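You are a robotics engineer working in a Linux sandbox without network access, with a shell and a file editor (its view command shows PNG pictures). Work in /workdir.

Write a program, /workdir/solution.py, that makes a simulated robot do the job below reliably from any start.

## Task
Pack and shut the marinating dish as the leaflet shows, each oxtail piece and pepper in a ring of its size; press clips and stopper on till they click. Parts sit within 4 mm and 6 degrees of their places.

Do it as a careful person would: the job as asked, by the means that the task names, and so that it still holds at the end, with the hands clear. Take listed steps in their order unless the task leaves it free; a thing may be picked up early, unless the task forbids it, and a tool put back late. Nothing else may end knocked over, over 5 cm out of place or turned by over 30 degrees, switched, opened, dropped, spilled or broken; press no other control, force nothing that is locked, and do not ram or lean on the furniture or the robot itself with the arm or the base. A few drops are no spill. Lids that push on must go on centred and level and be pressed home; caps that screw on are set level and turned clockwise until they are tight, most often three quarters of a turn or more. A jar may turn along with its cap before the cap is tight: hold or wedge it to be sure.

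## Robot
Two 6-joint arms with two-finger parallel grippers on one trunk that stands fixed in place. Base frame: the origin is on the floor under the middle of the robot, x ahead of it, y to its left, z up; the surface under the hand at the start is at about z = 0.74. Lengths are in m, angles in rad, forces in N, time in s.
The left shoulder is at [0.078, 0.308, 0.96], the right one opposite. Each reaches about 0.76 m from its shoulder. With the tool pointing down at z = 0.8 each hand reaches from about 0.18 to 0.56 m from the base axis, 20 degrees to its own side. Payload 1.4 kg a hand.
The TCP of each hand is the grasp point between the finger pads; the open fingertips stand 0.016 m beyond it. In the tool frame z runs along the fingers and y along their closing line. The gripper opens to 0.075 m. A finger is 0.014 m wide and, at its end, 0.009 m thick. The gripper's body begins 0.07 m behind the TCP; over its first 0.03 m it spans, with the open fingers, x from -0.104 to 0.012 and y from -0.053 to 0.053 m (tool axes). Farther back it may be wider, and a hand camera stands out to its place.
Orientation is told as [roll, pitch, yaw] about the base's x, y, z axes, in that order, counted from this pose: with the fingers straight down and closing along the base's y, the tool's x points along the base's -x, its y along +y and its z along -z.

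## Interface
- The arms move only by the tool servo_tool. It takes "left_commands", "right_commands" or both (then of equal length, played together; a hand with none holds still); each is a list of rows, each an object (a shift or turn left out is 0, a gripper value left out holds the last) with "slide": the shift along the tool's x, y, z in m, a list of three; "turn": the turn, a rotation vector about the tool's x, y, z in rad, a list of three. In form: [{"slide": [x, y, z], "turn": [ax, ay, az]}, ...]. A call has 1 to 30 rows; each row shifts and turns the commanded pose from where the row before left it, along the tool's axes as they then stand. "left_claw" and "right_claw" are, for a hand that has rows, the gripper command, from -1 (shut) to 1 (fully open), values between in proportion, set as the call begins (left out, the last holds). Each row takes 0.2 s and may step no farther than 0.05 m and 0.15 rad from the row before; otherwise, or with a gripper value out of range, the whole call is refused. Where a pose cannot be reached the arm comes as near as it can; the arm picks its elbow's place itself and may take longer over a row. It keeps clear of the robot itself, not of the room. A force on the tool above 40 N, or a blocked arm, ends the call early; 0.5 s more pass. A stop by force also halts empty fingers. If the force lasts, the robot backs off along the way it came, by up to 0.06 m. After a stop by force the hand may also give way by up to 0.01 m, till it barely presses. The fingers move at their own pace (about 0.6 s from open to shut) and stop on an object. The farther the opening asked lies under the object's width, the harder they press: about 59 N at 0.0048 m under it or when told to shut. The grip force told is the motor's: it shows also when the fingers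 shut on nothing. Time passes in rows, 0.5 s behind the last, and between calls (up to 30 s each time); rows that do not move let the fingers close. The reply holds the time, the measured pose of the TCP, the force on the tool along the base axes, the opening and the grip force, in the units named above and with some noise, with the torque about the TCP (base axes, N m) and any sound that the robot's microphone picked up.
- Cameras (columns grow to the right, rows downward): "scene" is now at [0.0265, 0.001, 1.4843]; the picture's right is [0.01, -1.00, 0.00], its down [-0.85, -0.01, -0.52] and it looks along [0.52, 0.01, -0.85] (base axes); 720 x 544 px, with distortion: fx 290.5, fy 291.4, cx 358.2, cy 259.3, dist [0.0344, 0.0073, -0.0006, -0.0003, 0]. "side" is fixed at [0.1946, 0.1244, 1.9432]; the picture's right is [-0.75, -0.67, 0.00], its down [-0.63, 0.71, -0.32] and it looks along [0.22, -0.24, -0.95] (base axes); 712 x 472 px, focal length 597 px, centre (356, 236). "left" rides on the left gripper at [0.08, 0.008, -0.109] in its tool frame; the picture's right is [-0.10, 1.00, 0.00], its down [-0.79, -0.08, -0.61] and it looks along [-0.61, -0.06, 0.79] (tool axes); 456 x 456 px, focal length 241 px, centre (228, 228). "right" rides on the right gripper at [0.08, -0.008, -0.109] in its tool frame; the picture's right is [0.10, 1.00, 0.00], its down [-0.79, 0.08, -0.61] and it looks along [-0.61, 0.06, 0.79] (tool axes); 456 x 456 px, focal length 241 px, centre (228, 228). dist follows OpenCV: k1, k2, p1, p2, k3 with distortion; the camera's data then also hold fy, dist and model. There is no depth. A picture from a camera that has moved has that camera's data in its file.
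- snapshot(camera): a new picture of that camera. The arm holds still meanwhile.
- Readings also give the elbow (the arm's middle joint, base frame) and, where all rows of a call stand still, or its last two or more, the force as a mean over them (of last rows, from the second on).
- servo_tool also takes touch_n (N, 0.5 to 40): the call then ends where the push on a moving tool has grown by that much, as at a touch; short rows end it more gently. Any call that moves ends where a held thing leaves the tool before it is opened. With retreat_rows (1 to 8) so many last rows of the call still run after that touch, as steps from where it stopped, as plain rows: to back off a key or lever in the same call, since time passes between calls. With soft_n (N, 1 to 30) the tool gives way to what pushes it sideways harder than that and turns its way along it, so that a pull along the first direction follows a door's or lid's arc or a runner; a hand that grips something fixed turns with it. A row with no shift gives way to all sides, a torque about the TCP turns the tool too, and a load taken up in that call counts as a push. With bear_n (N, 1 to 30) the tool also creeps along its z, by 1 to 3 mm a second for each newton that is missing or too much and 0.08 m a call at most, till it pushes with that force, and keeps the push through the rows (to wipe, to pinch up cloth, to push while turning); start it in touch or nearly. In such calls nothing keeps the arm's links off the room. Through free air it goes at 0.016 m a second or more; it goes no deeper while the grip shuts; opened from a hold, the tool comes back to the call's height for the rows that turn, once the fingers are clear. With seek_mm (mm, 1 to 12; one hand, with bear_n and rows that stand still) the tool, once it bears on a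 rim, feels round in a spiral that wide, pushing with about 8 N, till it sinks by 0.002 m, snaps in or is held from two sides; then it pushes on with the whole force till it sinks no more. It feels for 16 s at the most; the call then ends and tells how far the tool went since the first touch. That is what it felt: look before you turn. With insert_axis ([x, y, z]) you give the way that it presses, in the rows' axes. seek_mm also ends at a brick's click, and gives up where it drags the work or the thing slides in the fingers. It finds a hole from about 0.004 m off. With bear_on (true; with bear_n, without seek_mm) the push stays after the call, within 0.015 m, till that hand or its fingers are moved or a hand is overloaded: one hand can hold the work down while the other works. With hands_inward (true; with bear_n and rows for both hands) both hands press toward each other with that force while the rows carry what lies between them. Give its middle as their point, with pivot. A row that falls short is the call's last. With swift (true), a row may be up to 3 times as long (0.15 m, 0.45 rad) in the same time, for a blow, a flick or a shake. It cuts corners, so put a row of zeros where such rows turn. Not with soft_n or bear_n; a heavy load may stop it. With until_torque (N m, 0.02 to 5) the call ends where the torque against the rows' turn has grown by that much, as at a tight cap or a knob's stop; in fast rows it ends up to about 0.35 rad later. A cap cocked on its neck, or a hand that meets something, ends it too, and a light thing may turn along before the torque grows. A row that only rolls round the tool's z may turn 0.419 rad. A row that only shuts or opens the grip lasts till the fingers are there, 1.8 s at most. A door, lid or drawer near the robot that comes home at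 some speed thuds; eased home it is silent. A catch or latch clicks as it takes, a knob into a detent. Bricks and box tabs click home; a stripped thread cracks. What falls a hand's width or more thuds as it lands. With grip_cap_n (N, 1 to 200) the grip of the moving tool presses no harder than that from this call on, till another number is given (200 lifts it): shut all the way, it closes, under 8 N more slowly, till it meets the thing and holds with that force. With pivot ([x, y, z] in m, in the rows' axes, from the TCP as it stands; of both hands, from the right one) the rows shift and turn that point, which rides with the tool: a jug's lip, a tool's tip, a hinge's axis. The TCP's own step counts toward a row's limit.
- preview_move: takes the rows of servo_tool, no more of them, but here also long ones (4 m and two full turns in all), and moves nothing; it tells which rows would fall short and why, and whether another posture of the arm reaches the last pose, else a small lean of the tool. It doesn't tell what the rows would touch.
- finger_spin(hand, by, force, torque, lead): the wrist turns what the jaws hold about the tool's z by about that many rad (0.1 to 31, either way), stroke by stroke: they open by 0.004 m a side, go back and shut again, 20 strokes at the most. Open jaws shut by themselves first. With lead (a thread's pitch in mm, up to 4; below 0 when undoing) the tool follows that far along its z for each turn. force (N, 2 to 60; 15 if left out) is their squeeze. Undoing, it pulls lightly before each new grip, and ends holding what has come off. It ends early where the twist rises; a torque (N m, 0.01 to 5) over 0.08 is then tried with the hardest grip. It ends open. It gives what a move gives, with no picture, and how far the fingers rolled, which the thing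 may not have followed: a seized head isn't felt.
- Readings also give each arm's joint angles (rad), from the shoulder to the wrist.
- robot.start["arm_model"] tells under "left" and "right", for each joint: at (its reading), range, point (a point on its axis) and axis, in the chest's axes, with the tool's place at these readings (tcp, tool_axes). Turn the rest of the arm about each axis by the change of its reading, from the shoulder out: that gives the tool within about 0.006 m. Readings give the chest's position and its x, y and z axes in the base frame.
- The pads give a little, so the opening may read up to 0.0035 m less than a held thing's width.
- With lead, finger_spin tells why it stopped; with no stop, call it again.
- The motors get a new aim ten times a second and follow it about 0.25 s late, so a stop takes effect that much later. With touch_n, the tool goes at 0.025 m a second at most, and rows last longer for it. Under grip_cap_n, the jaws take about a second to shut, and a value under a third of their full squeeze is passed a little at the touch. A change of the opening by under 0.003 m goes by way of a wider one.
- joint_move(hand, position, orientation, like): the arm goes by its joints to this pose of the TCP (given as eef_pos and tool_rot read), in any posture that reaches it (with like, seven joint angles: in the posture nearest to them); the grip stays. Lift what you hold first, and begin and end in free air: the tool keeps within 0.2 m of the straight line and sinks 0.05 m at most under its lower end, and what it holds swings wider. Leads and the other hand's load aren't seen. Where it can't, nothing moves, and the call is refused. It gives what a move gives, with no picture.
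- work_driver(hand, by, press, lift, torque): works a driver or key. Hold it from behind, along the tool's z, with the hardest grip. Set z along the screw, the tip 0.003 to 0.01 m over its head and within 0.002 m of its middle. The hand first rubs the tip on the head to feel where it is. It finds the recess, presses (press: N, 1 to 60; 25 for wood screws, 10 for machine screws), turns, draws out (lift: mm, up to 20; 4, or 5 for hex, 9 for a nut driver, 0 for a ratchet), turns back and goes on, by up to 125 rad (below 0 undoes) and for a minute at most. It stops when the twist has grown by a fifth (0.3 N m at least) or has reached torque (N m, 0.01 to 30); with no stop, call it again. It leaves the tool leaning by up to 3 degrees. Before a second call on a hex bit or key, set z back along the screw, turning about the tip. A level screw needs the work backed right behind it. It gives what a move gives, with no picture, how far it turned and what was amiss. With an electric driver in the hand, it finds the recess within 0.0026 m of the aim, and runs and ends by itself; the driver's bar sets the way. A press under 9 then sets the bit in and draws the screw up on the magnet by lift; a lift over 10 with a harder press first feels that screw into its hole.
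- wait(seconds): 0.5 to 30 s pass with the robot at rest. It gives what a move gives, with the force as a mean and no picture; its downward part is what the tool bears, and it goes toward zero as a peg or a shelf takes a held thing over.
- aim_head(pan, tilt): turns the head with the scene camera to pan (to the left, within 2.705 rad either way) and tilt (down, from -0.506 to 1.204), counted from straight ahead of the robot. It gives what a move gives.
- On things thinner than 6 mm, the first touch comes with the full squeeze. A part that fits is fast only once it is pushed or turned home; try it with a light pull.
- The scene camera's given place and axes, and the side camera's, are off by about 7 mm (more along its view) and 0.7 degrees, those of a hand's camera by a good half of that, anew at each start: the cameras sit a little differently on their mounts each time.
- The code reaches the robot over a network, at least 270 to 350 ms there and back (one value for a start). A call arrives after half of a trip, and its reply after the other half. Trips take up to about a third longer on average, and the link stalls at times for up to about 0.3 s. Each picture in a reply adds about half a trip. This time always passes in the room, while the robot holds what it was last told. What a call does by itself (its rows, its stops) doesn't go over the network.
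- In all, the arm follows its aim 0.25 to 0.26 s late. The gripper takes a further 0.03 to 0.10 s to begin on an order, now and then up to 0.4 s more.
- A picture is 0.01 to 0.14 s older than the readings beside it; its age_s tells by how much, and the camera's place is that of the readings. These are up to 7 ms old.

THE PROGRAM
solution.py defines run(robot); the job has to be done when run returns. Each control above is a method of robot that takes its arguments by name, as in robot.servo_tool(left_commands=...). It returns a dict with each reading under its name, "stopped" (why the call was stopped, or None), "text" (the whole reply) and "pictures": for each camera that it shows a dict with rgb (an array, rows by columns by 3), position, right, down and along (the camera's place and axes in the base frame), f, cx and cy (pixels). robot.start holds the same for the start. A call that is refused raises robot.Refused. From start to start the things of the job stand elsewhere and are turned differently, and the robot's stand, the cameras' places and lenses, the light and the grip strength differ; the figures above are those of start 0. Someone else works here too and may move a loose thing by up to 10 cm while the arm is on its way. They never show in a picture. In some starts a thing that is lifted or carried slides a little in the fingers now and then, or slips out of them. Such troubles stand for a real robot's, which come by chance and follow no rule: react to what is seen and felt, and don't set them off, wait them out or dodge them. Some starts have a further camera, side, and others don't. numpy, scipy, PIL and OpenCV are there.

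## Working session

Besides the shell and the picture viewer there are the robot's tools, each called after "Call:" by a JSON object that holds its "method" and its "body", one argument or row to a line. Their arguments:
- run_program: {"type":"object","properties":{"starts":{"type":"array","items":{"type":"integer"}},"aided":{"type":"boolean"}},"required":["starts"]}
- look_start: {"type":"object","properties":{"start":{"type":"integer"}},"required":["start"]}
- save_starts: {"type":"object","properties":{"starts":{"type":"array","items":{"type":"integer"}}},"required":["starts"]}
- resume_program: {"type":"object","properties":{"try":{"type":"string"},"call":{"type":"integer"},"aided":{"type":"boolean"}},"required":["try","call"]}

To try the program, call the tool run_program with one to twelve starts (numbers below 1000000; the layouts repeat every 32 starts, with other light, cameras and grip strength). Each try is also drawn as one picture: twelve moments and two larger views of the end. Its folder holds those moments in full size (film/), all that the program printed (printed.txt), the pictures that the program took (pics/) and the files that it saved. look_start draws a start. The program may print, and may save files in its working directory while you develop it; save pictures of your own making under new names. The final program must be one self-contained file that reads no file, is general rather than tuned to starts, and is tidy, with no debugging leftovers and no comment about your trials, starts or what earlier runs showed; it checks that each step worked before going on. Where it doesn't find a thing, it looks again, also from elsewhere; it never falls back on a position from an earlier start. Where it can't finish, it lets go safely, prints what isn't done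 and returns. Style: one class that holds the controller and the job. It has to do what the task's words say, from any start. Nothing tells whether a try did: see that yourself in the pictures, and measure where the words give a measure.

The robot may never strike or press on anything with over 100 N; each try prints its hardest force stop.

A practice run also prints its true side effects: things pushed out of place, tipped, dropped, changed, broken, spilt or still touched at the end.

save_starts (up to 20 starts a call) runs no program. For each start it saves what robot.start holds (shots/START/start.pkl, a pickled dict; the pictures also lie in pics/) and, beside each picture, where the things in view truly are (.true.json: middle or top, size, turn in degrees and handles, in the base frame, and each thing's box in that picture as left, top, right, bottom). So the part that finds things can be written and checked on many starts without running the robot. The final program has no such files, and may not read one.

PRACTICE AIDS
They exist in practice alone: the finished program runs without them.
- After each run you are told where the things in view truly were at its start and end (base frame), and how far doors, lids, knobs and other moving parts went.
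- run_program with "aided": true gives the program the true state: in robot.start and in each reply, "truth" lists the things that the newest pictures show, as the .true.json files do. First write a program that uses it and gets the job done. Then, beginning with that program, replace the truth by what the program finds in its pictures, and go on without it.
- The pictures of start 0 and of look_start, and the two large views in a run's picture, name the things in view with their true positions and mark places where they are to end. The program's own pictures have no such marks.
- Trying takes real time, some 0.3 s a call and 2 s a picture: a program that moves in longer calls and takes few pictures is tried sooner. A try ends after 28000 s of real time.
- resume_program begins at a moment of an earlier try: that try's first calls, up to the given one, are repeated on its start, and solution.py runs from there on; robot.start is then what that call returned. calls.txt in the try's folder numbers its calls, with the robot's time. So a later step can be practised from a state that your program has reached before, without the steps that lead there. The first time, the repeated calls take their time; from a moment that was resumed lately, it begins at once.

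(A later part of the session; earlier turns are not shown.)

```bash
cd /workdir/dev; cat src/b_vision.py
```

```text
# ---------------------------------------------------------------- the parts (sizes in mm, origin under the middle)

def box(x, y, half_x, half_y, low, high):
    return np.array([(x + a * half_x, y + b * half_y, z) for a in (1, -1) for b in (1, -1) for z in (low, high)]) * MM


def lathe(*profile, x=0.0, y=0.0, stretch=1.0):
    """The corners of a round solid from (radius, height) pairs; stretch makes it longer along y."""
    t = np.arange(28) * 2 * math.pi / 28
    return np.vstack([np.c_[x + r * np.cos(t), y + stretch * r * np.sin(t), np.full(28, z)] for r, z in profile]) * MM


def crown(radii, heights, top, inset, corners=range(12)):
    """The corners of a flat, uneven solid from the radius and height of its rim at every 30 degrees."""
    t, r, z = np.array([np.arange(12) * 30 * DEG, radii, heights])[:, list(corners)]
    return np.vstack([np.c_[r * np.cos(t), r * np.sin(t), z],
                      np.c_[(r - inset) * np.cos(t), (r - inset) * np.sin(t), np.full(len(t), top)]]) * MM


def fourfold(x, y):
    return [(a * x, b * y) for a in (1, -1) for b in (1, -1)]


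@dataclass(eq=False)
class Grip:
    turns: tuple            # ways in which the hand may face, in 24ths of a turn from the part's x
    width: float
    height: float
    cost: float = 0.0
    spare: float = 8        # how much wider the jaws must be as they come down
    skew: float = 0.0       # a turn and a roll of the hand that the part follows as the jaws shut
    roll: float = 0.0
    beyond: float = 0.0     # how far past the part's middle the fingers are
    plain: "Grip" = None    # for a makeshift, the grip that it ends in

    def tool(self, facing, tilt, shut=False):
        """The tool's pose in the frame of the part."""
        askew = np.eye(4) if shut else turn(2, self.skew) @ turn(0, self.roll)
        return turn(2, facing) @ shift(self.beyond * MM, 0, self.height * MM) @ askew @ turn(1, -tilt) @ DOWN @ shift(z=-PINCH)


def with_makeshifts(grips, skews=(), rolls=(), offsets=()):
    """These grips, and askew ones that serve to bring a part out of a tight or far place."""
    return grips + tuple(
        replace(grip, cost=grip.cost + (abs(skew) + 1.3 * abs(roll) + 2 * beyond) / 4, skew=skew * DEG, roll=roll * DEG,
                spare=8 + 0.45 * abs(skew) + 0.15 * abs(roll), beyond=beyond, plain=grip)
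        for grip in grips for skew in (0, *skews) for roll in (0, *rolls) for beyond in (0, *offsets)
        if (skew or roll or beyond) and not (roll and beyond))


@dataclass(eq=False)
class Kind:
    name: str
    layers: list            # (colour, least step of that colour at an edge, convex solids that show it)
    bulk: list              # (x, y, half x, half y, low, high, corner radius) of the room it takes
    patch: tuple = None     # (colour, its height, its length, its width) as seen from above
    grips: tuple = ()
    turns: tuple = (0, 12)  # turns that leave it as well placed, in 24ths
    swing: float = 6 * DEG  # how far its heading may be off in the head's picture
    force: float = 200.0
    holes: np.ndarray = None


ANY = tuple(range(24))
ALONG = (23, 0, 1, 11, 12, 13)
FLOOR, RIM, PLATE, LID_UNDER, LID_TOP, KNOB_TOP = 6, 60, 7, 8, 12, 34
PEPPER_RINGS, SMALL_RINGS, LARGE_RINGS = [(36, 0), (-36, 0)], [(0, 44), (0, -44)], fourfold(76, 38)
TABS = fourfold(139.5, 38)

DISH = Kind(
    "dish",
    [("glass", 0.06, [np.vstack([lathe((7, 1.5), (7, RIM), x=x, y=y) for x, y in fourfold(118, 75)])]
      + [box(x, y, 15, 13.5, 54, RIM) for x, y in fourfold(138, 38)])],
    [(a * 124, 0, 3, 82, 0, RIM, 0) for a in (1, -1)] + [(0, a * 81, 125, 3, 0, RIM, 0) for a in (1, -1)]
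    + [(x, y, 14, 14, 0, RIM, 0) for x, y in TABS])
RACK = Kind(
    "rack",
    [("teal", 0.12, [box(0, 0, 117.5, 74.5, PLATE - 3, PLATE), box(0, 0, 12, 5, PLATE, 42)]
      + [lathe((radius, PLATE), (radius, PLATE + 8), x=x, y=y)
         for radius, rings in ((28, SMALL_RINGS), (34.5, LARGE_RINGS)) for x, y in rings])],
    [(0, 0, 117.5, 74.5, 0, PLATE + 8, 0), (0, 0, 12, 5, 0, 42, 0)], ("teal", PLATE, 237, 152),
    with_makeshifts((Grip((0, 12), 10, 31), Grip((6, 18), 24, 31, 0.3)), (-30, -15, 15, 30)),
    holes=np.array([(x + r * math.cos(k * 60 * DEG), y + r * math.sin(k * 60 * DEG), PLATE - 0.2)
                    for x, y in SMALL_RINGS + LARGE_RINGS for k, r in enumerate([13] * 6 + [0])]
                   + [(x, y, PLATE - 0.2) for x, y in PEPPER_RINGS]) * MM)
RING_WALLS = ("shade", 0.12, [lathe((radius, PLATE), (radius - 0.6, PLATE + 6.5), x=x, y=y) for radius, rings
                              in ((17.3, PEPPER_RINGS), (27.4, SMALL_RINGS), (33.7, LARGE_RINGS)) for x, y in rings])
LID = Kind(
    "lid",
    [("teal", 0.10, [lathe((20, LID_TOP), (20, KNOB_TOP))]
      + [box(x + a * 11, y, 1.5, 11.5, LID_TOP, LID_TOP + 3) for x, y in TABS for a in (1, -1)]),
     ("teal", 0.04, [box(a * 117.5, 0, 2, 68, 1, LID_UNDER) for a in (1, -1)]
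      + [box(0, a * 74.5, 111, 2, 1, LID_UNDER) for a in (1, -1)]),
     ("glass", 0.03, [box(0, 0, 125, 82, LID_UNDER, LID_TOP)]
      + [box(x, y, 15, 14, LID_UNDER, LID_TOP) for x, y in fourfold(138, 38)])],
    [(0, 0, 125, 82, 0, LID_TOP, 0), (0, 0, 20, 20, 0, KNOB_TOP, 20)] + [(x, y, 14, 14, 0, 15, 0) for x, y in TABS],
    ("teal", 23, 52, 40), (Grip(ANY, 40, 24),))
TRAY = Kind(
    "tray", [("glass", 0.08, [np.vstack([lathe((4, 0), (15, 12), (15, 14), x=x, y=y) for x, y in fourfold(104, 61)])])],
    [(a * 115, 0, 4, 76, 0, 17, 0) for a in (1, -1)] + [(0, a * 72, 119, 4, 0, 17, 0) for a in (1, -1)],
    ("white", 10, 238, 152))
PEPPER = Kind(
    "pepper", [("orange", 0.15, [lathe((8, 0), (12.5, 9), (15, 21), (12, 27), (6, 29))])],
    [(0, 0, 15.5, 15.5, 0, 32, 15.5)], ("orange", 16, 33, 28), (Grip(ANY, 31, 19),), ANY, 0.0, 20)
SMALL = Kind(
    "small oxtail",
    [("curry", 0.1, [crown((17.6, 18.6, 19.2, 14.5, 13.8, 15.2, 20.3, 19.1, 22.9, 18.4, 18.6, 20.3),
                           (29, 29.5, 33.5, 31.5, 28, 29.5, 29.5, 35, 31.5, 28.5, 32.5, 34.5), 35.4, 4.7)])],
    [(0, 0, 21.5, 19.5, 0, 35, 18)], ("curry", 32, 38, 34),
    (Grip(ANY, 43, 25), Grip(ANY, 43, 25, 0.4, beyond=-3)), ANY, 15 * DEG, 25)
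LARGE = Kind(
    "large oxtail",
    [("curry", 0.1, [crown((24.3, 25.1, 20.5, 21.8, 23.7, 24.4, 26.9, 26.5, 16.2, 17.2, 23.6, 25.0),
                           (32, 28.5, 29.5, 30, 32.5, 31, 31.5, 32, 33, 34, 32.5, 33.5), 33.3, 1.9, half)
                     for half in (range(9), (8, 9, 10, 11, 0, 2))])],
    [(0, 0, 28, 23.5, 0, 35, 23)], ("curry", 32, 52, 41),
    (Grip(ALONG, 48, 25), Grip(ANY, 55, 25, 0.7)), ANY, 15 * DEG, 25)
CLIP = Kind(
    "clip", [("blue", 0.2, [box(0, 0, 18.2, 7.1, 16.3, 22.8)] + [box(a * 16.8, 0, 1.4, 7.1, 0.8, 22.8) for a in (1, -1)])],
    [(0, 0, 18.5, 8, 0, 23, 0)], ("blue", 16, 41, 21),
    with_makeshifts((Grip((6, 18), 37, 17), Grip((0, 12), 16, 17, 0.5)), (-28, -14, 14, 28), (-12, 12), (7,)),
    swing=24 * DEG)
STOPPER = Kind(
    "stopper", [("red", 0.15, [lathe((11, 12.5), (11, 25)), lathe((5.5, 0), (5.5, 12.5))])],
    [(0, 0, 11, 11, 0, 25, 11)], ("red", 18, 26, 21), (Grip(ANY, 22, 22),), ANY, 0.0)
FLAT = (DISH, RACK, LID, TRAY)
OXTAIL = (SMALL, LARGE)
FOOD = (PEPPER,) + OXTAIL
CLICKING = (CLIP, STOPPER)

# The leaflet's steps in order: the part, the part that takes it, its seats on that, and how deep it sinks into them.
STEPS = [(RACK, DISH, [shift(z=FLOOR * MM)], (RIM - FLOOR) * MM)]
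STEPS += [(kind, RACK, [shift(x * MM, y * MM, PLATE * MM) for x, y in rings], (RIM - FLOOR - PLATE) * MM)
          for kind, rings in zip(FOOD, (PEPPER_RINGS, SMALL_RINGS, LARGE_RINGS))]
STEPS += [(LID, DISH, [shift(z=(RIM - LID_UNDER) * MM)], LID_UNDER * MM),
          (CLIP, LID, [upright(x * MM, y * MM, -6 * MM, 90 * DEG) for x, y in TABS], 16 * MM),
          (STOPPER, LID, [shift(z=21.5 * MM)], 12.5 * MM)]
COUNT = {DISH: 1, TRAY: 1, **{kind: len(seats) for kind, _, seats, _ in STEPS}}


# ---------------------------------------------------------------- pictures

CELL = 0.002
NEAREST = 0.03
CHART = np.dstack(np.meshgrid(np.arange(0.1, 1.0, CELL), np.arange(-0.9, 0.9, CELL), 0.0))


class View:
    """A picture without distortion, the pose of its camera, and the pixels that the hand hides."""

    def __init__(self, picture, camera):
        self.camera, self.focal = camera, picture["f"]
        self.rgb = picture["rgb"]
        self.centre = np.array([picture["cx"], picture["cy"]]) - 0.5
        if "dist" in picture:
            lens = np.array([[self.focal, 0, self.centre[0]], [0, picture["fy"], self.centre[1]], [0, 0, 1]])
            ideal = lens.copy()
            ideal[1, 1] = self.focal
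            self.rgb = cv2.undistort(self.rgb, lens, np.asarray(picture["dist"]), None, ideal)
        self.smooth = cv2.GaussianBlur(self.rgb.astype(np.float32), (0, 0), 0.6) + 6
        self.hues = np.moveaxis(3 * self.smooth / self.smooth.sum(-1, keepdims=True), -1, 0)
        self.hidden = np.ones(self.rgb.shape[:2], np.uint8)
        self.hidden[3:-3, 3:-3] = 0
        self.maps = {}

    def local(self, points):
        return (points - self.camera[:3, 3]) @ self.camera[:3, :3]

    def pixels(self, points):
        local = self.local(points)
        return local[..., :2] / np.maximum(local[..., 2:], 0.005) * self.focal + self.centre

    def on_level(self, pixels, height):
        pixels = np.asarray(pixels, float)
        rays = np.dstack([(np.atleast_2d(pixels)[None] - self.centre) / self.focal, [[1.0] * len(np.atleast_2d(pixels))]])
        rays = rays[0] @ self.camera[:3, :3].T
        points = self.camera[:3, 3] + rays * (height - self.camera[2, 3]) / np.minimum(rays[:, 2:], -0.02)
        return points.reshape(pixels.shape[:-1] + (3,))

    def hide(self, points):
        """Mark the pixels that the hull of these points covers."""
        hull = cv2.convexHull(np.clip(self.pixels(points), -4000, 4000).astype(np.int32))
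        cv2.fillConvexPoly(self.hidden, hull, 1)
        cv2.polylines(self.hidden, [hull], True, 1, 3)

    def shows(self, pixels):
        col, row = (np.clip(np.rint(pixels[..., k]), 0, self.hidden.shape[1 - k] - 1).astype(int) for k in (0, 1))
        return self.hidden[row, col] == 0

    def colour(self, name):
        """How much of that colour each pixel has, whatever its brightness."""
        if name not in self.maps:
            r, g, b = self.hues
            self.maps[name] = {"teal": (g + b) / 2 - r, "glass": np.minimum(b - r, 0.1), "blue": np.maximum(b - g, 0),
                               "red": r - 2 * g + b, "orange": np.maximum(r - 1.5 * g, 0), "curry": g - b,
                               "shade": -np.log(self.smooth[..., 1])}[name]
        return self.maps[name]

    def chart(self, name, height):
        """From above, the cells of CHART at that height which have that colour and no other."""
        r, g, b = self.hues
        wood = np.median(self.smooth[(r - b > 0.45) & (g > b)], 0)
        grey = np.minimum(0.55 - np.abs(r - b) / (3 * (wood[0] - wood[2]) / wood.sum()), 0.25 - np.abs(r - g))
        tests = {"teal": (g - r - 0.3, b - r - 0.25, 0.2 + g - b), "blue": (b - g - 0.24,),
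                 "red": (r - 2 * g + b - 0.65, 0.22 + b - g), "orange": (r - 1.5 * g - 0.28, g - b - 0.22),
                 "curry": (g - b - 0.46, r - g - 0.2, 0.45 + 1.5 * g - r), "grey": (grey,),
                 "white": (grey, self.smooth[..., 2] / wood[2] - 1.5), "wood": (-grey, 0.62 + b - g, g - b - 0.1, 0.75 + g - r, r - g)}
        pixels = self.pixels(CHART + (0, 0, height))
        return ((sample(np.minimum.reduce(tests[name]), pixels) > 0) & self.shows(pixels)).astype(np.uint8)

    def holes(self):
        """The middles of the small spots that are not teal and have teal all round."""
        if "holes" not in self.maps:
            teal = self.smooth[..., 1:].mean(-1) - self.smooth[..., 0]
            around = cv2.morphologyEx(teal, cv2.MORPH_CLOSE, cv2.getStructuringElement(cv2.MORPH_ELLIPSE, (19, 19)))
            depth = (around - teal) / np.maximum(around, 15) * (around > 15)
            _, labels, stats, _ = cv2.connectedComponentsWithStats((depth > 0.38).astype(np.uint8))
            spots = []
            for label, (x, y, w, h, area) in enumerate(stats):
                inside = min(x, y) > 0 and x + w < depth.shape[1] and y + h < depth.shape[0]
                if label and 4 <= area <= 260 and max(w, h) <= 20 and area >= 0.5 * w * h and inside:
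                    window = np.s_[y - 1:y + h + 1, x - 1:x + w + 1]
                    near = cv2.dilate((labels[window] == label).astype(np.uint8), np.ones((3, 3)))
                    m = cv2.moments(np.clip((depth[window] - 0.15) / 0.45, 0, 1) * near)
                    if depth[window].max() > 0.6:
                        spots.append((x - 1 + m["m10"] / m["m00"], y - 1 + m["m01"] / m["m00"]))
            self.maps["holes"] = np.array(spots).reshape(-1, 2)
        return self.maps["holes"]


def sample(image, pixels):
    flat = pixels.reshape(-1, pixels.shape[-2], 2).astype(np.float32)
    return cv2.remap(image, flat, None, cv2.INTER_LINEAR, borderMode=cv2.BORDER_REPLICATE).reshape(pixels.shape[:-1])


def patches(kind, view, foot):
    """Where patches lie that could be this part, standing at that height: (how unlike, size, pose), best first."""
    colour, height, length, width = kind.patch
    cells = view.chart(colour, foot + height * MM)
    disc = cv2.getStructuringElement(cv2.MORPH_ELLIPSE, (9, 9) if colour in ("teal", "white") else (3, 3))
    cells = cv2.morphologyEx(cells, cv2.MORPH_CLOSE, np.ones((3, 3)))
    cv2.drawContours(cells, cv2.findContours(cells, cv2.RETR_EXTERNAL, cv2.CHAIN_APPROX_SIMPLE)[0], -1, 1, cv2.FILLED)
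    found = []
    for contour in cv2.findContours(cv2.morphologyEx(cells, cv2.MORPH_OPEN, disc), cv2.RETR_EXTERNAL, cv2.CHAIN_APPROX_SIMPLE)[0]:
        m = cv2.moments(cv2.convexHull(contour))
        if m["m00"] > 4:
            spread, axes = np.linalg.eigh(np.array([[m["mu20"], m["mu11"]], [m["mu11"], m["mu02"]]]) / m["m00"])
            sides = np.sqrt(spread[::-1]) * (3.5 if length > 100 else 4) * CELL + CELL
            unlike = np.linalg.norm(np.log(sides / (length * MM, width * MM)))
            x, y = CHART[0, 0, :2] + np.array([m["m10"], m["m01"]]) / m["m00"] * CELL
            found.append((unlike, math.sqrt(sides.prod()), upright(x, y, foot, math.atan2(axes[1, 1], axes[0, 1]))))
    return sorted(found, key=lambda entry: entry[0])


def leaflet_feet(view):
    """The middles of the lower edges of the leaflets: long edges with the table before them and paper behind."""
    grey = view.chart("grey", TABLE).astype(np.float32)

    def band(near, far):
        return cv2.blur(np.roll(grey, -round((near + far) / 2 / CELL), 1), (round((far - near) / CELL), round(0.42 / CELL)))

    score = np.minimum(band(0.002, 0.014) - band(-0.014, -0.002), 1.4 * band(0.18, 0.24)) * (CHART[..., 0] > 0.45)
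    feet = []
    while score.max() > 0.55:
        foot = CHART[np.unravel_index(score.argmax(), score.shape)] + (0, 0, TABLE)
        score[np.abs(CHART[..., 1] - foot[1]) < 0.4] = 0
        feet.append(foot)
    return feet


def outline(solids, pose, view, spacing=2.5):
    """Points on the outline of these solids: in the part's frame, as pixels, and the way out of the outline."""
    found, hulls = [], []
    for solid in solids:
        depth = view.local(apply(pose, solid))[:, 2]
        if depth.max() <= NEAREST:
            continue
        if depth.min() <= NEAREST:          # cut off what lies behind the camera
            a, b = (k.ravel() for k in np.meshgrid(np.flatnonzero(depth > NEAREST), np.flatnonzero(depth <= NEAREST)))
            cut = solid[a] + (solid[b] - solid[a]) * ((depth[a] - NEAREST) / (depth[a] - depth[b]))[:, None]
            solid = np.vstack([solid[depth > NEAREST], cut])
            depth = view.local(apply(pose, solid))[:, 2]
        corners = view.pixels(apply(pose, solid))
        a = cv2.convexHull(corners.astype(np.float32), returnPoints=False)[:, 0]
        b = np.roll(a, -1)
        along = corners[b] - corners[a]
        length = np.linalg.norm(along, axis=1) + 1e-9
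        normal = np.c_[along[:, 1], -along[:, 0]] / length[:, None]
        ends = np.r_[0, np.cumsum(length)]
        at = np.arange(spacing / 2, ends[-1], spacing)
        edge = np.searchsorted(ends, at) - 1
        t = ((at - ends[edge]) / length[edge])[:, None]
        w = t * depth[a[edge], None] / (t * depth[a[edge], None] + (1 - t) * depth[b[edge], None])
        found.append(np.c_[solid[a[edge]] * (1 - w) + solid[b[edge]] * w, corners[a[edge]] + along[edge] * t,
                           normal[edge], np.full(len(at), len(hulls))])
        hulls.append((normal, (corners[a] * normal).sum(1)))
    found = np.vstack(found + [np.zeros((0, 8))])
    found = found[(np.abs(found[:, 3:5] - view.centre) < 1.5 * view.centre).all(1)]
    for index, (normal, offset) in enumerate(hulls):
        outside = ((found[:, 3:5] + 1.5 * found[:, 5:7]) @ normal.T - offset).max(1) > 0
        found = found[outside | (found[:, 7] == index)]
    return found[:, :3], found[:, 3:5], found[:, 5:7]


def edges(image, pixels, normals, reach):
    """Along each normal, where the colour falls off most steeply, and by how much."""
    t = np.arange(-reach - 1, reach + 1.01, 0.5)
    profile = sample(image, pixels[:, None] + normals[:, None] * t[:, None])
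    fall, t, rows = profile[:, :-4] - profile[:, 4:], t[2:-2], np.arange(len(pixels))
    peak = (fall[:, 1:-1] >= fall[:, :-2]) & (fall[:, 1:-1] > fall[:, 2:])
    best = 1 + (peak * fall[:, 1:-1] * np.exp(-0.5 * (t[1:-1] / reach) ** 2)).argmax(1)
    before, top, after = fall[rows, best - 1], fall[rows, best], fall[rows, best + 1]
    fine = np.clip(0.5 * (before - after) / np.minimum(before - 2 * top + after, -1e-6), -1, 1)
    return t[best] + 0.5 * fine, top * peak[rows, best - 1]


def search(kind, view, guess, span, yaws, pitch):
    """The shift (up to span, in steps of pitch) and turn of the guess whose outline the picture bears out best."""
    ticks = np.arange(-round(span / pitch), round(span / pitch) + 1) * pitch
    shifts = np.array([(x, y, 0.0) for x in ticks for y in ticks])
    blur = max(1.0, 0.5 * pitch * view.focal / np.linalg.norm(guess[:3, 3] - view.camera[:3, 3]))
    total, seen = np.zeros((2, len(yaws), len(shifts)))
    for colour, least, solids in kind.layers:
        image = cv2.GaussianBlur(view.colour(colour), (0, 0), 0.7 * blur)
        for k, yaw in enumerate(yaws):
            pose = guess @ turn(2, yaw)
            points, pixels, normals = outline(solids, pose, view)
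            every = len(points) // 110 + 1
            points, normals = apply(pose, points[::every]), normals[::every] * 1.3 * blur
            for first in range(0, len(shifts) if len(points) > 1 else 0, 4000):
                part = np.s_[first:first + 4000]
                pixels = view.pixels(points + shifts[part, None])
                length = np.minimum(np.linalg.norm(np.gradient(pixels, axis=1), axis=-1), 4 * every) * view.shows(pixels)
                fall = sample(image, pixels - normals) - sample(image, pixels + normals)
                total[k, part] += (np.tanh(fall / (2.5 * least)) * length).sum(1)
                seen[k, part] += length.sum(1)
    if kind.holes is not None and len(view.holes()):
        spots = np.ones(view.hidden.shape, np.uint8)
        spots[tuple(np.rint(view.holes()).astype(int).T[::-1])] = 0
        spots = np.exp(-0.5 * (cv2.distanceTransform(spots, cv2.DIST_L2, 3) / blur) ** 2)
        for k, yaw in enumerate(yaws):
            total[k] += 10 * sample(spots, view.pixels(apply(guess @ turn(2, yaw), kind.holes) + shifts[:, None])).sum(1)
    score = total / (0.6 * seen + 0.4 * seen.max() + 1)
    k, best = np.unravel_index(score.argmax(), score.shape)
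    return shift(*shifts[best]) @ guess @ turn(2, yaws[k])


@dataclass
class Sight:
    pose: np.ndarray
    weight: np.ndarray      # what the picture alone tells of the pose: the inverse of its covariance
    support: float          # the share of the outline in view that has an edge on it
    seen: float             # the share of the outline that is in view
    holes: int
    contrast: float         # how well the colour falls off across the outline, from -1 to 1


def fit(kind, view, guess, spread, reaches=(8, 5, 3, 2), start=None):
    """Fit the pose to the picture; spread is how far the guess may be off, along and about its axes."""
    prior = np.zeros((7, 7))
    prior[:6, :6] = np.diag(np.asarray(spread) ** -2.0) if np.ndim(spread) == 1 else np.linalg.inv(spread)
    prior[6, 6] = 0.5 ** -2                 # the seventh unknown: how many pixels blur adds to every outline
    pose, fat = guess if start is None else start, 0.0
    for reach in reaches:
        marks, in_view, in_all, contrast = [np.zeros((0, 8))], 0, 1, 0.0
        for colour, least, solids in kind.layers:
            points, pixels, normals = outline(solids, pose, view)
            shown = view.shows(pixels) & view.shows(pixels + 2 * normals) & view.shows(pixels - 2 * normals)
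            in_view, in_all = in_view + shown.sum(), in_all + len(shown)
            if shown.any():
                points, pixels, normals = points[shown], pixels[shown], normals[shown]
                offset, fall = edges(view.colour(colour), pixels, normals, reach)
                inside, outside = sample(view.colour(colour), np.array([pixels - 1.5 * normals, pixels + 1.5 * normals]))
                contrast += np.tanh((inside - outside) / (2.5 * least)).sum()
                pixels = pixels + normals * offset[:, None]
                marks.append(np.c_[points, pixels, normals, np.ones(len(points))][(fall > least) & view.shows(pixels)])
        if kind.holes is not None and reach <= 5 and len(view.holes()):
            gaps = np.linalg.norm(view.holes()[:, None] - view.pixels(apply(pose, kind.holes)), axis=2)
            close = gaps.min(1) < min(reach, 3.5)
            for axis in np.eye(2) * 4:
                marks.append(np.c_[kind.holes[gaps.argmin(1)], view.holes(), np.tile([*axis, 0], (len(gaps), 1))][close])
        points, pixels, normals, is_edge = np.split(np.vstack(marks), [3, 5, 7], axis=1)
        for _ in range(4):
            local = view.local(apply(pose, points))
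            miss = ((view.pixels(apply(pose, points)) - pixels) * normals).sum(1) + fat * is_edge[:, 0]
            pull = np.c_[normals, -(normals * local[:, :2]).sum(1) / local[:, 2]] * view.focal / local[:, 2:]
            pull = pull @ view.camera[:3, :3].T @ pose[:3, :3]
            slope = np.c_[pull, np.cross(points, pull), is_edge]
            trust = 0.5 / (1 + (miss / np.linalg.norm(normals, axis=1) / (0.35 * reach)) ** 2)
            weight = slope.T @ (slope * trust[:, None])
            change = -np.linalg.solve(weight + prior, slope.T @ (trust * miss) + prior @ np.r_[between(guess, pose), fat])
            pose, fat = pose @ step(change), fat + change[6]
    weight = weight[:6, :6] - np.outer(weight[:6, 6], weight[6, :6]) / (weight[6, 6] + prior[6, 6])
    good = np.abs(miss) < 0.75 * reach * np.linalg.norm(normals, axis=1)
    on_edge = is_edge[:, 0] > 0
    return Sight(pose, weight, (good & on_edge).sum() / max(in_view, 12), in_view / in_all, (good & ~on_edge).sum() // 2,
                 contrast / max(in_view, 12))


def fingertips(pictures):
    """The pixels of the two open fingertips, from pictures with different backgrounds."""
    stack = np.stack([cv2.GaussianBlur(rgb[150:270].astype(np.float32), (0, 0), 0.7) for rgb in pictures])
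    vivid = cv2.resize(np.median(2 * stack.max(-1) - stack.min(-1), 0), None, fx=4, fy=4, interpolation=cv2.INTER_CUBIC)
    tips = []
    for left in (100, 234):
        half = vivid[:, 4 * left:4 * (left + 122)]
        dark, bright = np.percentile(half[320:], 15), np.median(half[80:240])
        labels = cv2.connectedComponents((half < 0.55 * dark + 0.45 * bright).astype(np.uint8))[1]
        rows, cols = np.nonzero(labels == 1 + np.bincount(labels[400:].ravel(), minlength=2)[1:].argmax())
        if not len(rows):
            return None
        tips.append((left + (cols[rows < rows.min() + 14].mean() - 1.5) / 4, 150 + (rows.min() - 2) / 4))
    return np.array(tips)
```

```bash
cd /workdir/runs; cat ../dev/b5.py | head -30; echo; cut -c1-170 029_start0/notes.txt | head -60
```

```text
from dv import *
import sol,os
G=vars(sol);exec(open('wrap.py').read(),G);load_state=G['load_state']
def state(run,k):
    d=rundir(run);n=max(int(f[:-4]) for f in os.listdir(d+'/states') if int(f[:-4])<k)
    s=object.__new__(DishPacker);load_state(s,open(f'{d}/states/{n}.pkl','rb').read());return s
def looks(s,mode):
    dish,rack=s.one(DISH),s.one(RACK);parts=[]
    if 'r' in mode: parts+=[(rack,[RING_WALLS])]
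    if 'g' in mode: parts+=[(dish,DISH.layers)]
    if 'f' in mode: parts+=[(f,[(c,l*float(mode[-3:]),S) for c,l,S in f.kind.layers]) for f in s.all(*FOOD)]
    layers={}
    for part,shown in parts:
        place=np.linalg.solve(dish.pose,part.pose)
        for c,l,S in shown: layers.setdefault((c,l if c!='glass' else .05),[]).extend(apply(place,x) for x in S)
    return replace(DISH,layers=[(*k,v) for k,v in layers.items()])
if __name__=='__main__':
  for run in sys.argv[1:]:
    L=load(run);V=views(run,L)
    for k,v in V.items():
        names=[a.name for a,_ in v.items]
        if 'lid' in names and 'dish' in names:
            s=state(run,k);lid=dict((a.name,b) for a,b in v.items)['lid'];dish=s.one(DISH)
            if apart(lid,dish.pose)>.04: continue
            T={kindof(t):tpose(t) for t in v.truth if kindof(t) in (LID,DISH)}
            if len(T)<2: continue
            def rel(D,P):
                if abs(wrap(heading(D)-heading(dish.pose)))>2: D=D@turn(2,math.pi)
                return apply(np.linalg.inv(D),P[:3,3])/MM
            tl=next(t for t in v.truth if kindof(t) is LID);TL=T[LID].copy();TL[2,3]=tl['centre'][2]-.017

4 10s survey 17 rack[-1.1 -4.4 0.0 -0.8] lid[-4.7 -7.7 -0.0 -0.3] dish[-0.2 -4.7 0.0 -0.5] pepp[-1.6 -4.5 0.0 -20.7] pepp[-2.9 -6.4 0.0 86.1] larg[-2.2 -3.8 0.0 -11.5] la
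5 10s survey 17 dish[-0.2 -4.7 0.0 -0.5] rack[-1.1 -4.4 0.0 -0.8] lid[-4.7 -7.7 -0.0 -0.3] pepp[-1.6 -4.5 0.0 -20.7] pepp[-2.9 -6.4 0.0 86.1] larg[4.6 -0.6 0.0 172.1] lar
19 55s survey 17 dish[-0.2 -4.7 0.0 -0.5] rack[-1.1 -4.4 0.0 -0.8] lid[-4.7 -7.7 -0.0 -0.3] pepp[-1.6 -4.5 0.0 -20.7] pepp[-2.9 -6.4 0.0 86.1] larg[4.6 -0.6 0.0 172.1] la
19 55s calibrated left [-0.2 0.7 -0.3 -5.5 1.3 -0.9] [-24.7 1.8 6.5 0.9 -0.3 -0.0] [-3.3 -0.2 0.0 0.1 0.2 0.1]
20 55s survey 17 dish[-0.2 -4.7 0.0 -0.5] rack[-1.1 -4.4 0.0 -0.8] lid[-4.7 -7.7 -0.0 -0.3] pepp[-1.6 -4.5 0.0 -20.7] pepp[-2.9 -6.4 0.0 86.1] larg[4.6 -0.6 0.0 172.1] la
20 55s PLAN rack [593.9 91.6 740.0] left REST [455.0 -174.7 800.0] cost 6.8 w24 face 270 tilt 42 spin 300   cpu 1.7
22 66s    locate dish  sup 0.86 c0.77 seen 0.69 h0 moved [-1.2 3.6 -2.0 -0.1 0.0 0.4] err[-3.8 -5.9 -2.0 -0.1]
24 70s    locate rack  sup 0.69 c0.93 seen 0.40 h27 moved [-0.5 -0.8 -0.8 -0.1 -0.0 -0.0] err[-0.3 -4.9 -0.8 -0.9]
27 78s   lower [36.0 13.0 0.0] at [0.3 1.4 -0.1] F[-0.6 0.3 -0.1] M[0.1 0.2] lag[-1.9 -1.4 -5.1]
28 79s  take True gap 25.0
31 85s    hold sup 0.60 c0.73 seen 0.60 h9 gap 25.0 moved [0.5 1.4 -0.6 1.5 0.1 0.9] err[-4.2 -3.8 1.9 -0.3]
31 85s   aim: tool off [-24.1 4.5 -35.8 -1.0 3.0 -1.5] world [0.4 8.4 42.6] TRUE[4.5 7.8 40.0 2.0] tilt 2 EST[4.5 9.1 42.3]
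32 88s   lower [13.0] at [0.8 -0.0 15.7] F[-0.2 0.6 -0.5] M[0.8 0.2] lag[1.3 -6.5 3.1]
35 97s    home 3 at [-0.2 0.1 -0.9] F[0.2 -0.2 -0.8] M[0.0 0.4] lag[4.8 -5.9 11.7]
37 103s    home 1 at [0.2 -0.3 1.0] F[-0.2 0.5 -0.8] M[0.2 0.3] lag[4.4 -5.6 10.1]
37 103s   touch 6 h 10.0 at [0.2 -0.3 12.0] F[-0.2 0.5 -0.8] M[0.2 0.3] lag[4.4 -5.6 10.1]
39 107s  CONFIRM rack False TRUE[4.5 7.8 40.0 2.0] tilt 2 EST[0.0 0.0 0.0]
39 107s PLAN rack [451.3 -175.9 800.0] right seat [451.2 -205.9 746.0] cost 0.2 w10 face 0 tilt 0 spin 0   cpu 0.1
42 115s survey 17 dish[-3.8 -5.9 0.0 -0.1] rack[-4.7 -4.9 0.0 -0.0] lid[-4.7 -7.7 -0.0 -0.3] pepp[-1.6 -4.5 0.0 -20.7] pepp larg[4.6 -0.6 0.0 172.1] larg[-3.0 -4.5 0.0 -1
44 122s SETBACK no free way for the right hand
46 128s survey 17 dish[-3.8 -5.9 0.0 -0.1] rack[-4.7 -4.9 0.0 -0.0] lid[-4.7 -7.7 -0.0 -0.3] pepp[-1.6 -4.5 0.0 -20.7] pepp larg[4.6 -0.6 0.0 172.1] larg[-3.0 -4.5 0.0 -1
46 128s PLAN rack [451.3 -175.9 800.0] right seat [451.2 -205.9 746.0] cost 0.2 w10 face 0 tilt 0 spin 0   cpu 0.0
47 128s survey 17 dish[-3.8 -5.9 0.0 -0.1] rack[-4.7 -4.9 0.0 -0.0] lid[-4.7 -7.7 -0.0 -0.3] pepp[-1.6 -4.5 0.0 -20.7] pepp larg[4.6 -0.6 0.0 172.1] larg[-2.2 -3.8 0.0 -1
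49 136s SETBACK no free way for the right hand
51 142s survey 17 dish[-3.8 -5.9 0.0 -0.1] rack[-4.7 -4.9 0.0 -0.0] lid[-4.7 -7.7 -0.0 -0.3] pepp[-1.6 -4.5 0.0 -20.7] pepp larg[4.6 -0.6 0.0 172.1] larg[-3.0 -4.5 0.0 -1
51 142s PLAN rack [451.3 -175.9 800.0] right seat [451.2 -205.9 746.0] cost 0.2 w10 face 0 tilt 0 spin 0   cpu 0.1
52 142s survey 17 dish[-3.8 -5.9 0.0 -0.1] rack[-4.7 -4.9 0.0 -0.0] lid[-4.7 -7.7 -0.0 -0.3] pepp[-1.6 -4.5 0.0 -20.7] pepp larg[4.6 -0.6 0.0 172.1] larg[-3.0 -4.5 0.0 -1
54 150s SETBACK no free way for the right hand
56 156s survey 17 dish[-3.8 -5.9 0.0 -0.1] rack[-4.7 -4.9 0.0 -0.0] lid[-4.7 -7.7 -0.0 -0.3] pepp[-1.6 -4.5 0.0 -20.7] pepp larg[4.6 -0.6 0.0 172.1] larg[-3.0 -4.5 0.0 -1
56 156s PLAN rack [451.3 -175.9 800.0] right seat [451.2 -205.9 746.0] cost 0.2 w10 face 0 tilt 0 spin 0   cpu 0.1
57 156s survey 17 dish[-3.8 -5.9 0.0 -0.1] rack[-4.7 -4.9 0.0 -0.0] lid[-4.7 -7.7 -0.0 -0.3] pepp[-1.6 -4.5 0.0 -20.7] pepp larg[4.6 -0.6 0.0 172.1] larg[-2.2 -3.8 0.0 -1
59 164s SETBACK no free way for the right hand
61 170s survey 17 dish[-3.8 -5.9 0.0 -0.1] rack[-4.7 -4.9 0.0 -0.0] lid[-4.7 -7.7 -0.0 -0.3] pepp[-1.6 -4.5 0.0 -20.7] pepp larg[4.6 -0.6 0.0 172.1] larg[-3.0 -4.5 0.0 -1
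61 170s PLAN rack [451.3 -175.9 800.0] right seat [451.2 -205.9 746.0] cost 0.2 w10 face 0 tilt 0 spin 0   cpu 0.0
62 170s survey 17 dish[-3.8 -5.9 0.0 -0.1] rack[-4.7 -4.9 0.0 -0.0] lid[-4.7 -7.7 -0.0 -0.3] pepp[-1.6 -4.5 0.0 -20.7] pepp larg[4.6 -0.6 0.0 172.1] larg[-3.0 -4.5 0.0 -1
64 178s SETBACK no free way for the right hand
65 184s END
```

```bash
cd /workdir/runs; grep -n -B7 -A3 SETBACK 029_start7/notes.txt | cut -c1-190; grep -E "CONFIRM|PLAN|CORRECT" 029_start7/notes.txt | cut -c1-170
```

```text
49-119 320s    locate dish  sup 0.96 c0.92 seen 1.00 h0 moved [-0.1 -0.3 -1.6 0.1 0.3 0.0] err[-11.6 -8.5 -1.6 -0.1]
50-119 320s    locate rack  sup 0.72 c0.34 seen 1.00 h25 moved [0.7 -1.5 0.4 0.4 -0.2 0.0] err[-11.1 -7.9 -1.2 -0.1]
51-119 320s   sits rack True [0.7 -1.5 0.4 0.4 -0.2 0.0]
52-119 320s  CONFIRM rack True TRUE[0.0 -1.0 0.0 0.0] tilt 0 EST[0.7 -1.5 0.0]
53-119 320s PLAN pepper [527.2 -275.4 740.0] right seat [387.8 -273.2 753.0] cost 1.9 w31 face 120 tilt 0 spin 90   cpu 0.1
54-121 325s    locate pepper NONE sup 0.08 c0.13 seen 0.51 h0 moved [13.9 38.9 0.0 -0.0 0.0 -0.0] err[-13.6 13.0 0.0 37.5]
55-123 328s    locate pepper NONE sup 0.56 c0.51 seen 0.40 h0 moved [6.9 52.5 0.0 -0.0 -0.0 -0.0] err[-13.9 -2.2 0.0 37.5]
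56:123 328s SETBACK the pepper is not where it was seen
57-127 337s survey 17 dish[-11.6 -8.5 -0.0 -0.1] lid[-10.7 -9.9 -0.0 0.4] pepp[-12.6 -9.3 0.0 -10.6] pepp[-3.7 -11.2 0.0 -22.1] larg[-7.5 -12.3 0.0 -4.9] larg[-11.6 -10.1 -0.0 -10.2] larg[-1
58-127 337s PLAN pepper [506.3 -327.2 740.0] right seat [387.8 -273.2 753.0] cost 1.9 w31 face 285 tilt 0 spin 285   cpu 0.1
59-129 344s    locate pepper  sup 0.92 c0.88 seen 0.98 h0 moved [-0.4 7.3 -0.0 -0.0 0.0 0.0] err[-10.9 -11.8 -0.0 -22.1]
--
265-394 1023s    locate large oxtail  sup 0.68 c0.68 seen 0.99 h0 moved [0.3 -1.0 -0.1 0.0 -0.0 1.2] err[-11.8 -7.7 -0.4 -3.3]
266-394 1023s   sits large oxtail True [0.3 -1.0 -0.1 0.0 -0.0 1.2]
267-394 1023s  CONFIRM large oxtail True TRUE[0.5 -0.8 0.0 3.1] tilt 0 EST[0.2 -1.1 0.0]
268-397 1033s survey 17 dish[-11.6 -8.3 -0.0 -0.4] lid[-10.7 -9.9 -0.0 0.4] larg[-7.5 -12.3 0.0 -4.9] larg[-8.6 -4.9 -0.0 3.1] clip[-13.0 -10.2 0.0 12.9] clip[-9.7 -10.9 0.0 0.1] clip[-11.6 
269-397 1033s PLAN large oxtail [434.5 282.7 740.0] right REST [356.0 -484.0 740.0] cost 14.0 w55 face 255 tilt 54 spin 135   cpu 4.5
270-400 1047s    locate large oxtail NONE sup 0.37 c0.36 seen 0.98 h0 moved [-22.5 -35.6 -0.0 -0.0 0.0 117.8] err[17.4 21.7 -0.0 112.9]
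271-402 1051s    locate large oxtail NONE sup 0.43 c0.49 seen 0.98 h0 moved [1.3 -45.6 0.2 -0.0 0.0 -59.6] err[-5.6 33.4 0.2 -64.5]
272:402 1051s SETBACK the large oxtail is not where it was seen
273-404 1056s   !!   right hand out of reach, approached as far as the arm can: row 4 (row 4: the arm is stretched; short by 0.008 m and 0.0 rad)
274-407 1065s survey 17 dish[-11.6 -8.3 -0.0 -0.4] lid[-10.7 -9.9 -0.0 0.4] larg[-8.6 -4.9 -0.0 3.1] larg[-7.4 -12.2 0.0 -6.7] clip[-13.0 -10.2 0.0 12.9] clip[-9.7 -10.9 0.0 0.1] clip[-11.6 
275-408 1065s survey 17 dish[-11.6 -8.3 -0.0 -0.4] lid[-10.7 -9.9 -0.0 0.4] larg[-7.4 -12.2 0.0 -6.7] larg[-8.6 -4.9 -0.0 3.1] clip[-13.0 -10.2 0.0 12.9] clip[-9.7 -10.9 0.0 0.1] clip[-11.6 
22 60s PLAN rack [591.4 140.4 740.0] left REST [392.1 -206.9 800.0] cost 4.8 w24 face 270 tilt 36 spin 300   cpu 2.0
45 125s  CONFIRM rack False TRUE[-0.4 3.6 37.0 0.0] tilt 1 EST[0.0 0.0 0.0]
45 125s PLAN rack [391.1 -210.2 800.0] right seat [389.9 -240.1 746.0] cost 0.1 w10 face 0 tilt 0 spin 0   cpu 0.1
63 174s PLAN rack [391.1 -210.2 800.0] right seat [389.9 -240.1 746.0] cost 0.1 w10 face 0 tilt 0 spin 0   cpu 0.1
103 276s  CORRECT rack TRUE[-3.1 2.9 0.0 0.0] tilt 0 EST[-2.6 2.6 0.0]
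119 320s  CONFIRM rack True TRUE[0.0 -1.0 0.0 0.0] tilt 0 EST[0.7 -1.5 0.0]
119 320s PLAN pepper [527.2 -275.4 740.0] right seat [387.8 -273.2 753.0] cost 1.9 w31 face 120 tilt 0 spin 90   cpu 0.1
127 337s PLAN pepper [506.3 -327.2 740.0] right seat [387.8 -273.2 753.0] cost 1.9 w31 face 285 tilt 0 spin 285   cpu 0.1
153 402s  CONFIRM pepper True TRUE[0.3 1.3 0.0 23.0] tilt 0 EST[0.1 0.2 0.0]
155 408s PLAN pepper [620.4 -48.3 740.0] right REST [356.0 -484.0 740.0] cost 7.0 w31 face 195 tilt 36 spin 195   cpu 2.4
177 472s  CONFIRM pepper False 
177 472s PLAN pepper [356.0 -484.0 740.0] right seat [389.1 -200.9 753.0] cost 1.8 w31 face 60 tilt 0 spin 300   cpu 0.1
205 540s  CORRECT pepper TRUE[2.4 -0.9 0.0 11.0] tilt 0 EST[2.0 -1.0 0.0]
222 583s  CONFIRM pepper True TRUE[1.5 -0.4 0.0 12.0] tilt 0 EST[0.8 -0.1 0.0]
222 583s PLAN small oxtail [431.7 -6.6 744.0] right seat [432.2 -238.6 753.0] cost 4.2 w43 face 210 tilt 8 spin 60   cpu 0.3
247 643s  CORRECT small oxtail TRUE[0.6 1.0 0.0 1.4] tilt 0 EST[0.7 1.7 0.0]
262 683s  CONFIRM small oxtail True TRUE[0.2 -1.1 0.0 1.4] tilt 0 EST[0.1 0.0 0.0]
262 683s PLAN small oxtail [364.9 74.2 744.0] right seat [343.7 -235.8 753.0] cost 3.9 w43 face 165 tilt 16 spin 105   cpu 0.2
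296 768s  CORRECT small oxtail TRUE[-2.2 -0.6 0.0 -1.9] tilt 0 EST[-2.5 -0.1 0.0]
309 802s  CONFIRM small oxtail True TRUE[-0.2 -0.3 0.0 -1.9] tilt 0 EST[-0.6 -0.2 0.0]
309 802s PLAN large oxtail [361.9 3.8 744.0] right seat [345.0 -311.6 753.0] cost 3.2 w48 face 345 tilt -8 spin 330   cpu 1.9
333 861s  CONFIRM large oxtail True TRUE[-0.4 0.5 0.0 1.8] tilt 0 EST[-0.0 -0.3 0.0]
335 870s PLAN large oxtail [381.5 167.5 744.0] right REST [340.0 -516.0 740.0] cost 9.2 w55 face 75 tilt 23 spin 195   cpu 4.9
358 937s  CONFIRM large oxtail False 
358 937s PLAN large oxtail [340.0 -516.0 740.0] right seat [426.8 -163.9 753.0] cost 4.2 w48 face 195 tilt 0 spin 165   cpu 1.1
381 991s  CORRECT large oxtail TRUE[0.8 2.3 0.0 2.1] tilt 0 EST[1.0 2.1 0.0]
394 1023s  CONFIRM large oxtail True TRUE[0.5 -0.8 0.0 3.1] tilt 0 EST[0.2 -1.1 0.0]
397 1033s PLAN large oxtail [434.5 282.7 740.0] right REST [356.0 -484.0 740.0] cost 14.0 w55 face 255 tilt 54 spin 135   cpu 4.5
408 1065s PLAN large oxtail [434.6 282.8 740.0] left seat [354.4 -159.5 753.0] cost 15.2 w48 face 165 tilt 30 spin 120   cpu 4.2
451 1181s  CORRECT large oxtail TRUE[2.4 -1.7 0.0 -3.1] tilt 0 EST[2.7 -1.5 0.0]
466 1218s  CONFIRM large oxtail True TRUE[-0.9 0.6 0.0 -3.1] tilt 0 EST[-0.3 0.8 0.0]
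469 1227s PLAN large oxtail [437.4 73.1 744.0] right REST [356.0 -484.0 740.0] cost 5.9 w55 face 75 tilt -8 spin 180   cpu 3.9
490 1290s  CONFIRM large oxtail False 
490 1290s PLAN large oxtail [356.0 -484.0 740.0] right seat [425.7 -317.9 753.0] cost 4.2 w48 face 195 tilt 0 spin 345   cpu 0.2
514 1346s  CORRECT large oxtail TRUE[2.2 2.9 0.0 -0.0] tilt 0 EST[1.4 2.2 0.0]
528 1380s  CONFIRM large oxtail True TRUE[1.0 -2.3 0.0 1.0] tilt 0 EST[0.2 -2.1 0.0]
530 1386s PLAN lid [570.3 -619.9 740.0] right seat [390.4 -236.8 792.0] cost 3.3 w40 face 45 tilt 30 spin 180   cpu 0.0
552 1439s  CONFIRM lid True TRUE[-0.0 0.0 1.0 0.0] tilt 0 EST[0.7 0.7 0.0]
552 1439s PLAN clip [563.3 -397.9 740.0] right seat [356.7 -97.2 786.0] cost 3.0 w37 face 270 tilt 8 spin 180   cpu 2.5
554 1446s PLAN clip [583.3 -404.8 740.0] right seat [356.7 -97.2 786.0] cost 4.4 w37 face 270 tilt 16 spin 180   cpu 2.4
556 1451s PLAN clip [567.4 -399.5 740.0] right seat [356.7 -97.2 786.0] cost 3.2 w37 face 270 tilt 8 spin 180   cpu 2.6
576 1493s  CONFIRM clip True TRUE[-0.2 2.7 9.0 1.0] tilt 1 EST[-0.0 -0.0 0.0]
576 1493s PLAN clip [514.4 -80.4 740.0] right seat [432.4 -99.2 786.0] cost 2.7 w37 face 270 tilt 8 spin 180   cpu 1.4
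595 1530s  CONFIRM clip True TRUE[-0.2 1.1 10.0 0.0] tilt 0 EST[-0.0 -0.0 0.0]
597 1538s PLAN clip [658.0 -223.2 740.0] right REST [356.0 -484.0 740.0] cost 6.1 w37 face 270 tilt 30 spin 105   cpu 5.2
601 1556s PLAN clip [671.4 -221.2 740.0] right REST [340.0 -516.0 740.0] cost 7.3 w37 face 270 tilt 36 spin 105   cpu 5.1
618 1606s  CONFIRM clip False 
618 1606s PLAN clip [340.0 -516.0 740.0] right seat [347.7 -376.4 786.0] cost 1.6 w37 face 270 tilt 0 spin 0   cpu 0.6
650 1673s  CONFIRM clip True TRUE[0.7 3.1 8.0 0.0] tilt 1 EST[0.0 0.0 0.0]
652 1677s PLAN clip [599.3 -135.2 740.0] right REST [356.0 -484.0 740.0] cost 5.7 w16 face 180 tilt 23 spin 165   cpu 5.0
656 1696s PLAN clip [617.0 -132.1 740.0] right REST [356.0 -484.0 740.0] cost 6.9 w16 face 180 tilt 30 spin 210   cpu 4.3
675 1752s  CONFIRM clip False 
675 1752s PLAN clip [356.0 -484.0 740.0] right seat [424.1 -380.6 786.0] cost 1.7 w37 face 90 tilt 0 spin 180   cpu 0.2
693 1787s  CONFIRM clip True TRUE[-0.8 -1.8 7.0 1.0] tilt 1 EST[-0.0 -0.0 0.0]
693 1787s PLAN stopper [543.9 -214.4 740.0] right seat [389.9 -239.2 813.5] cost 2.5 w22 face 120 tilt 0 spin 60   cpu 0.1
725 1855s  CONFIRM stopper True TRUE[0.0 -0.0 7.5 -72.0] tilt 2 EST[-0.0 0.0 0.0]
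```

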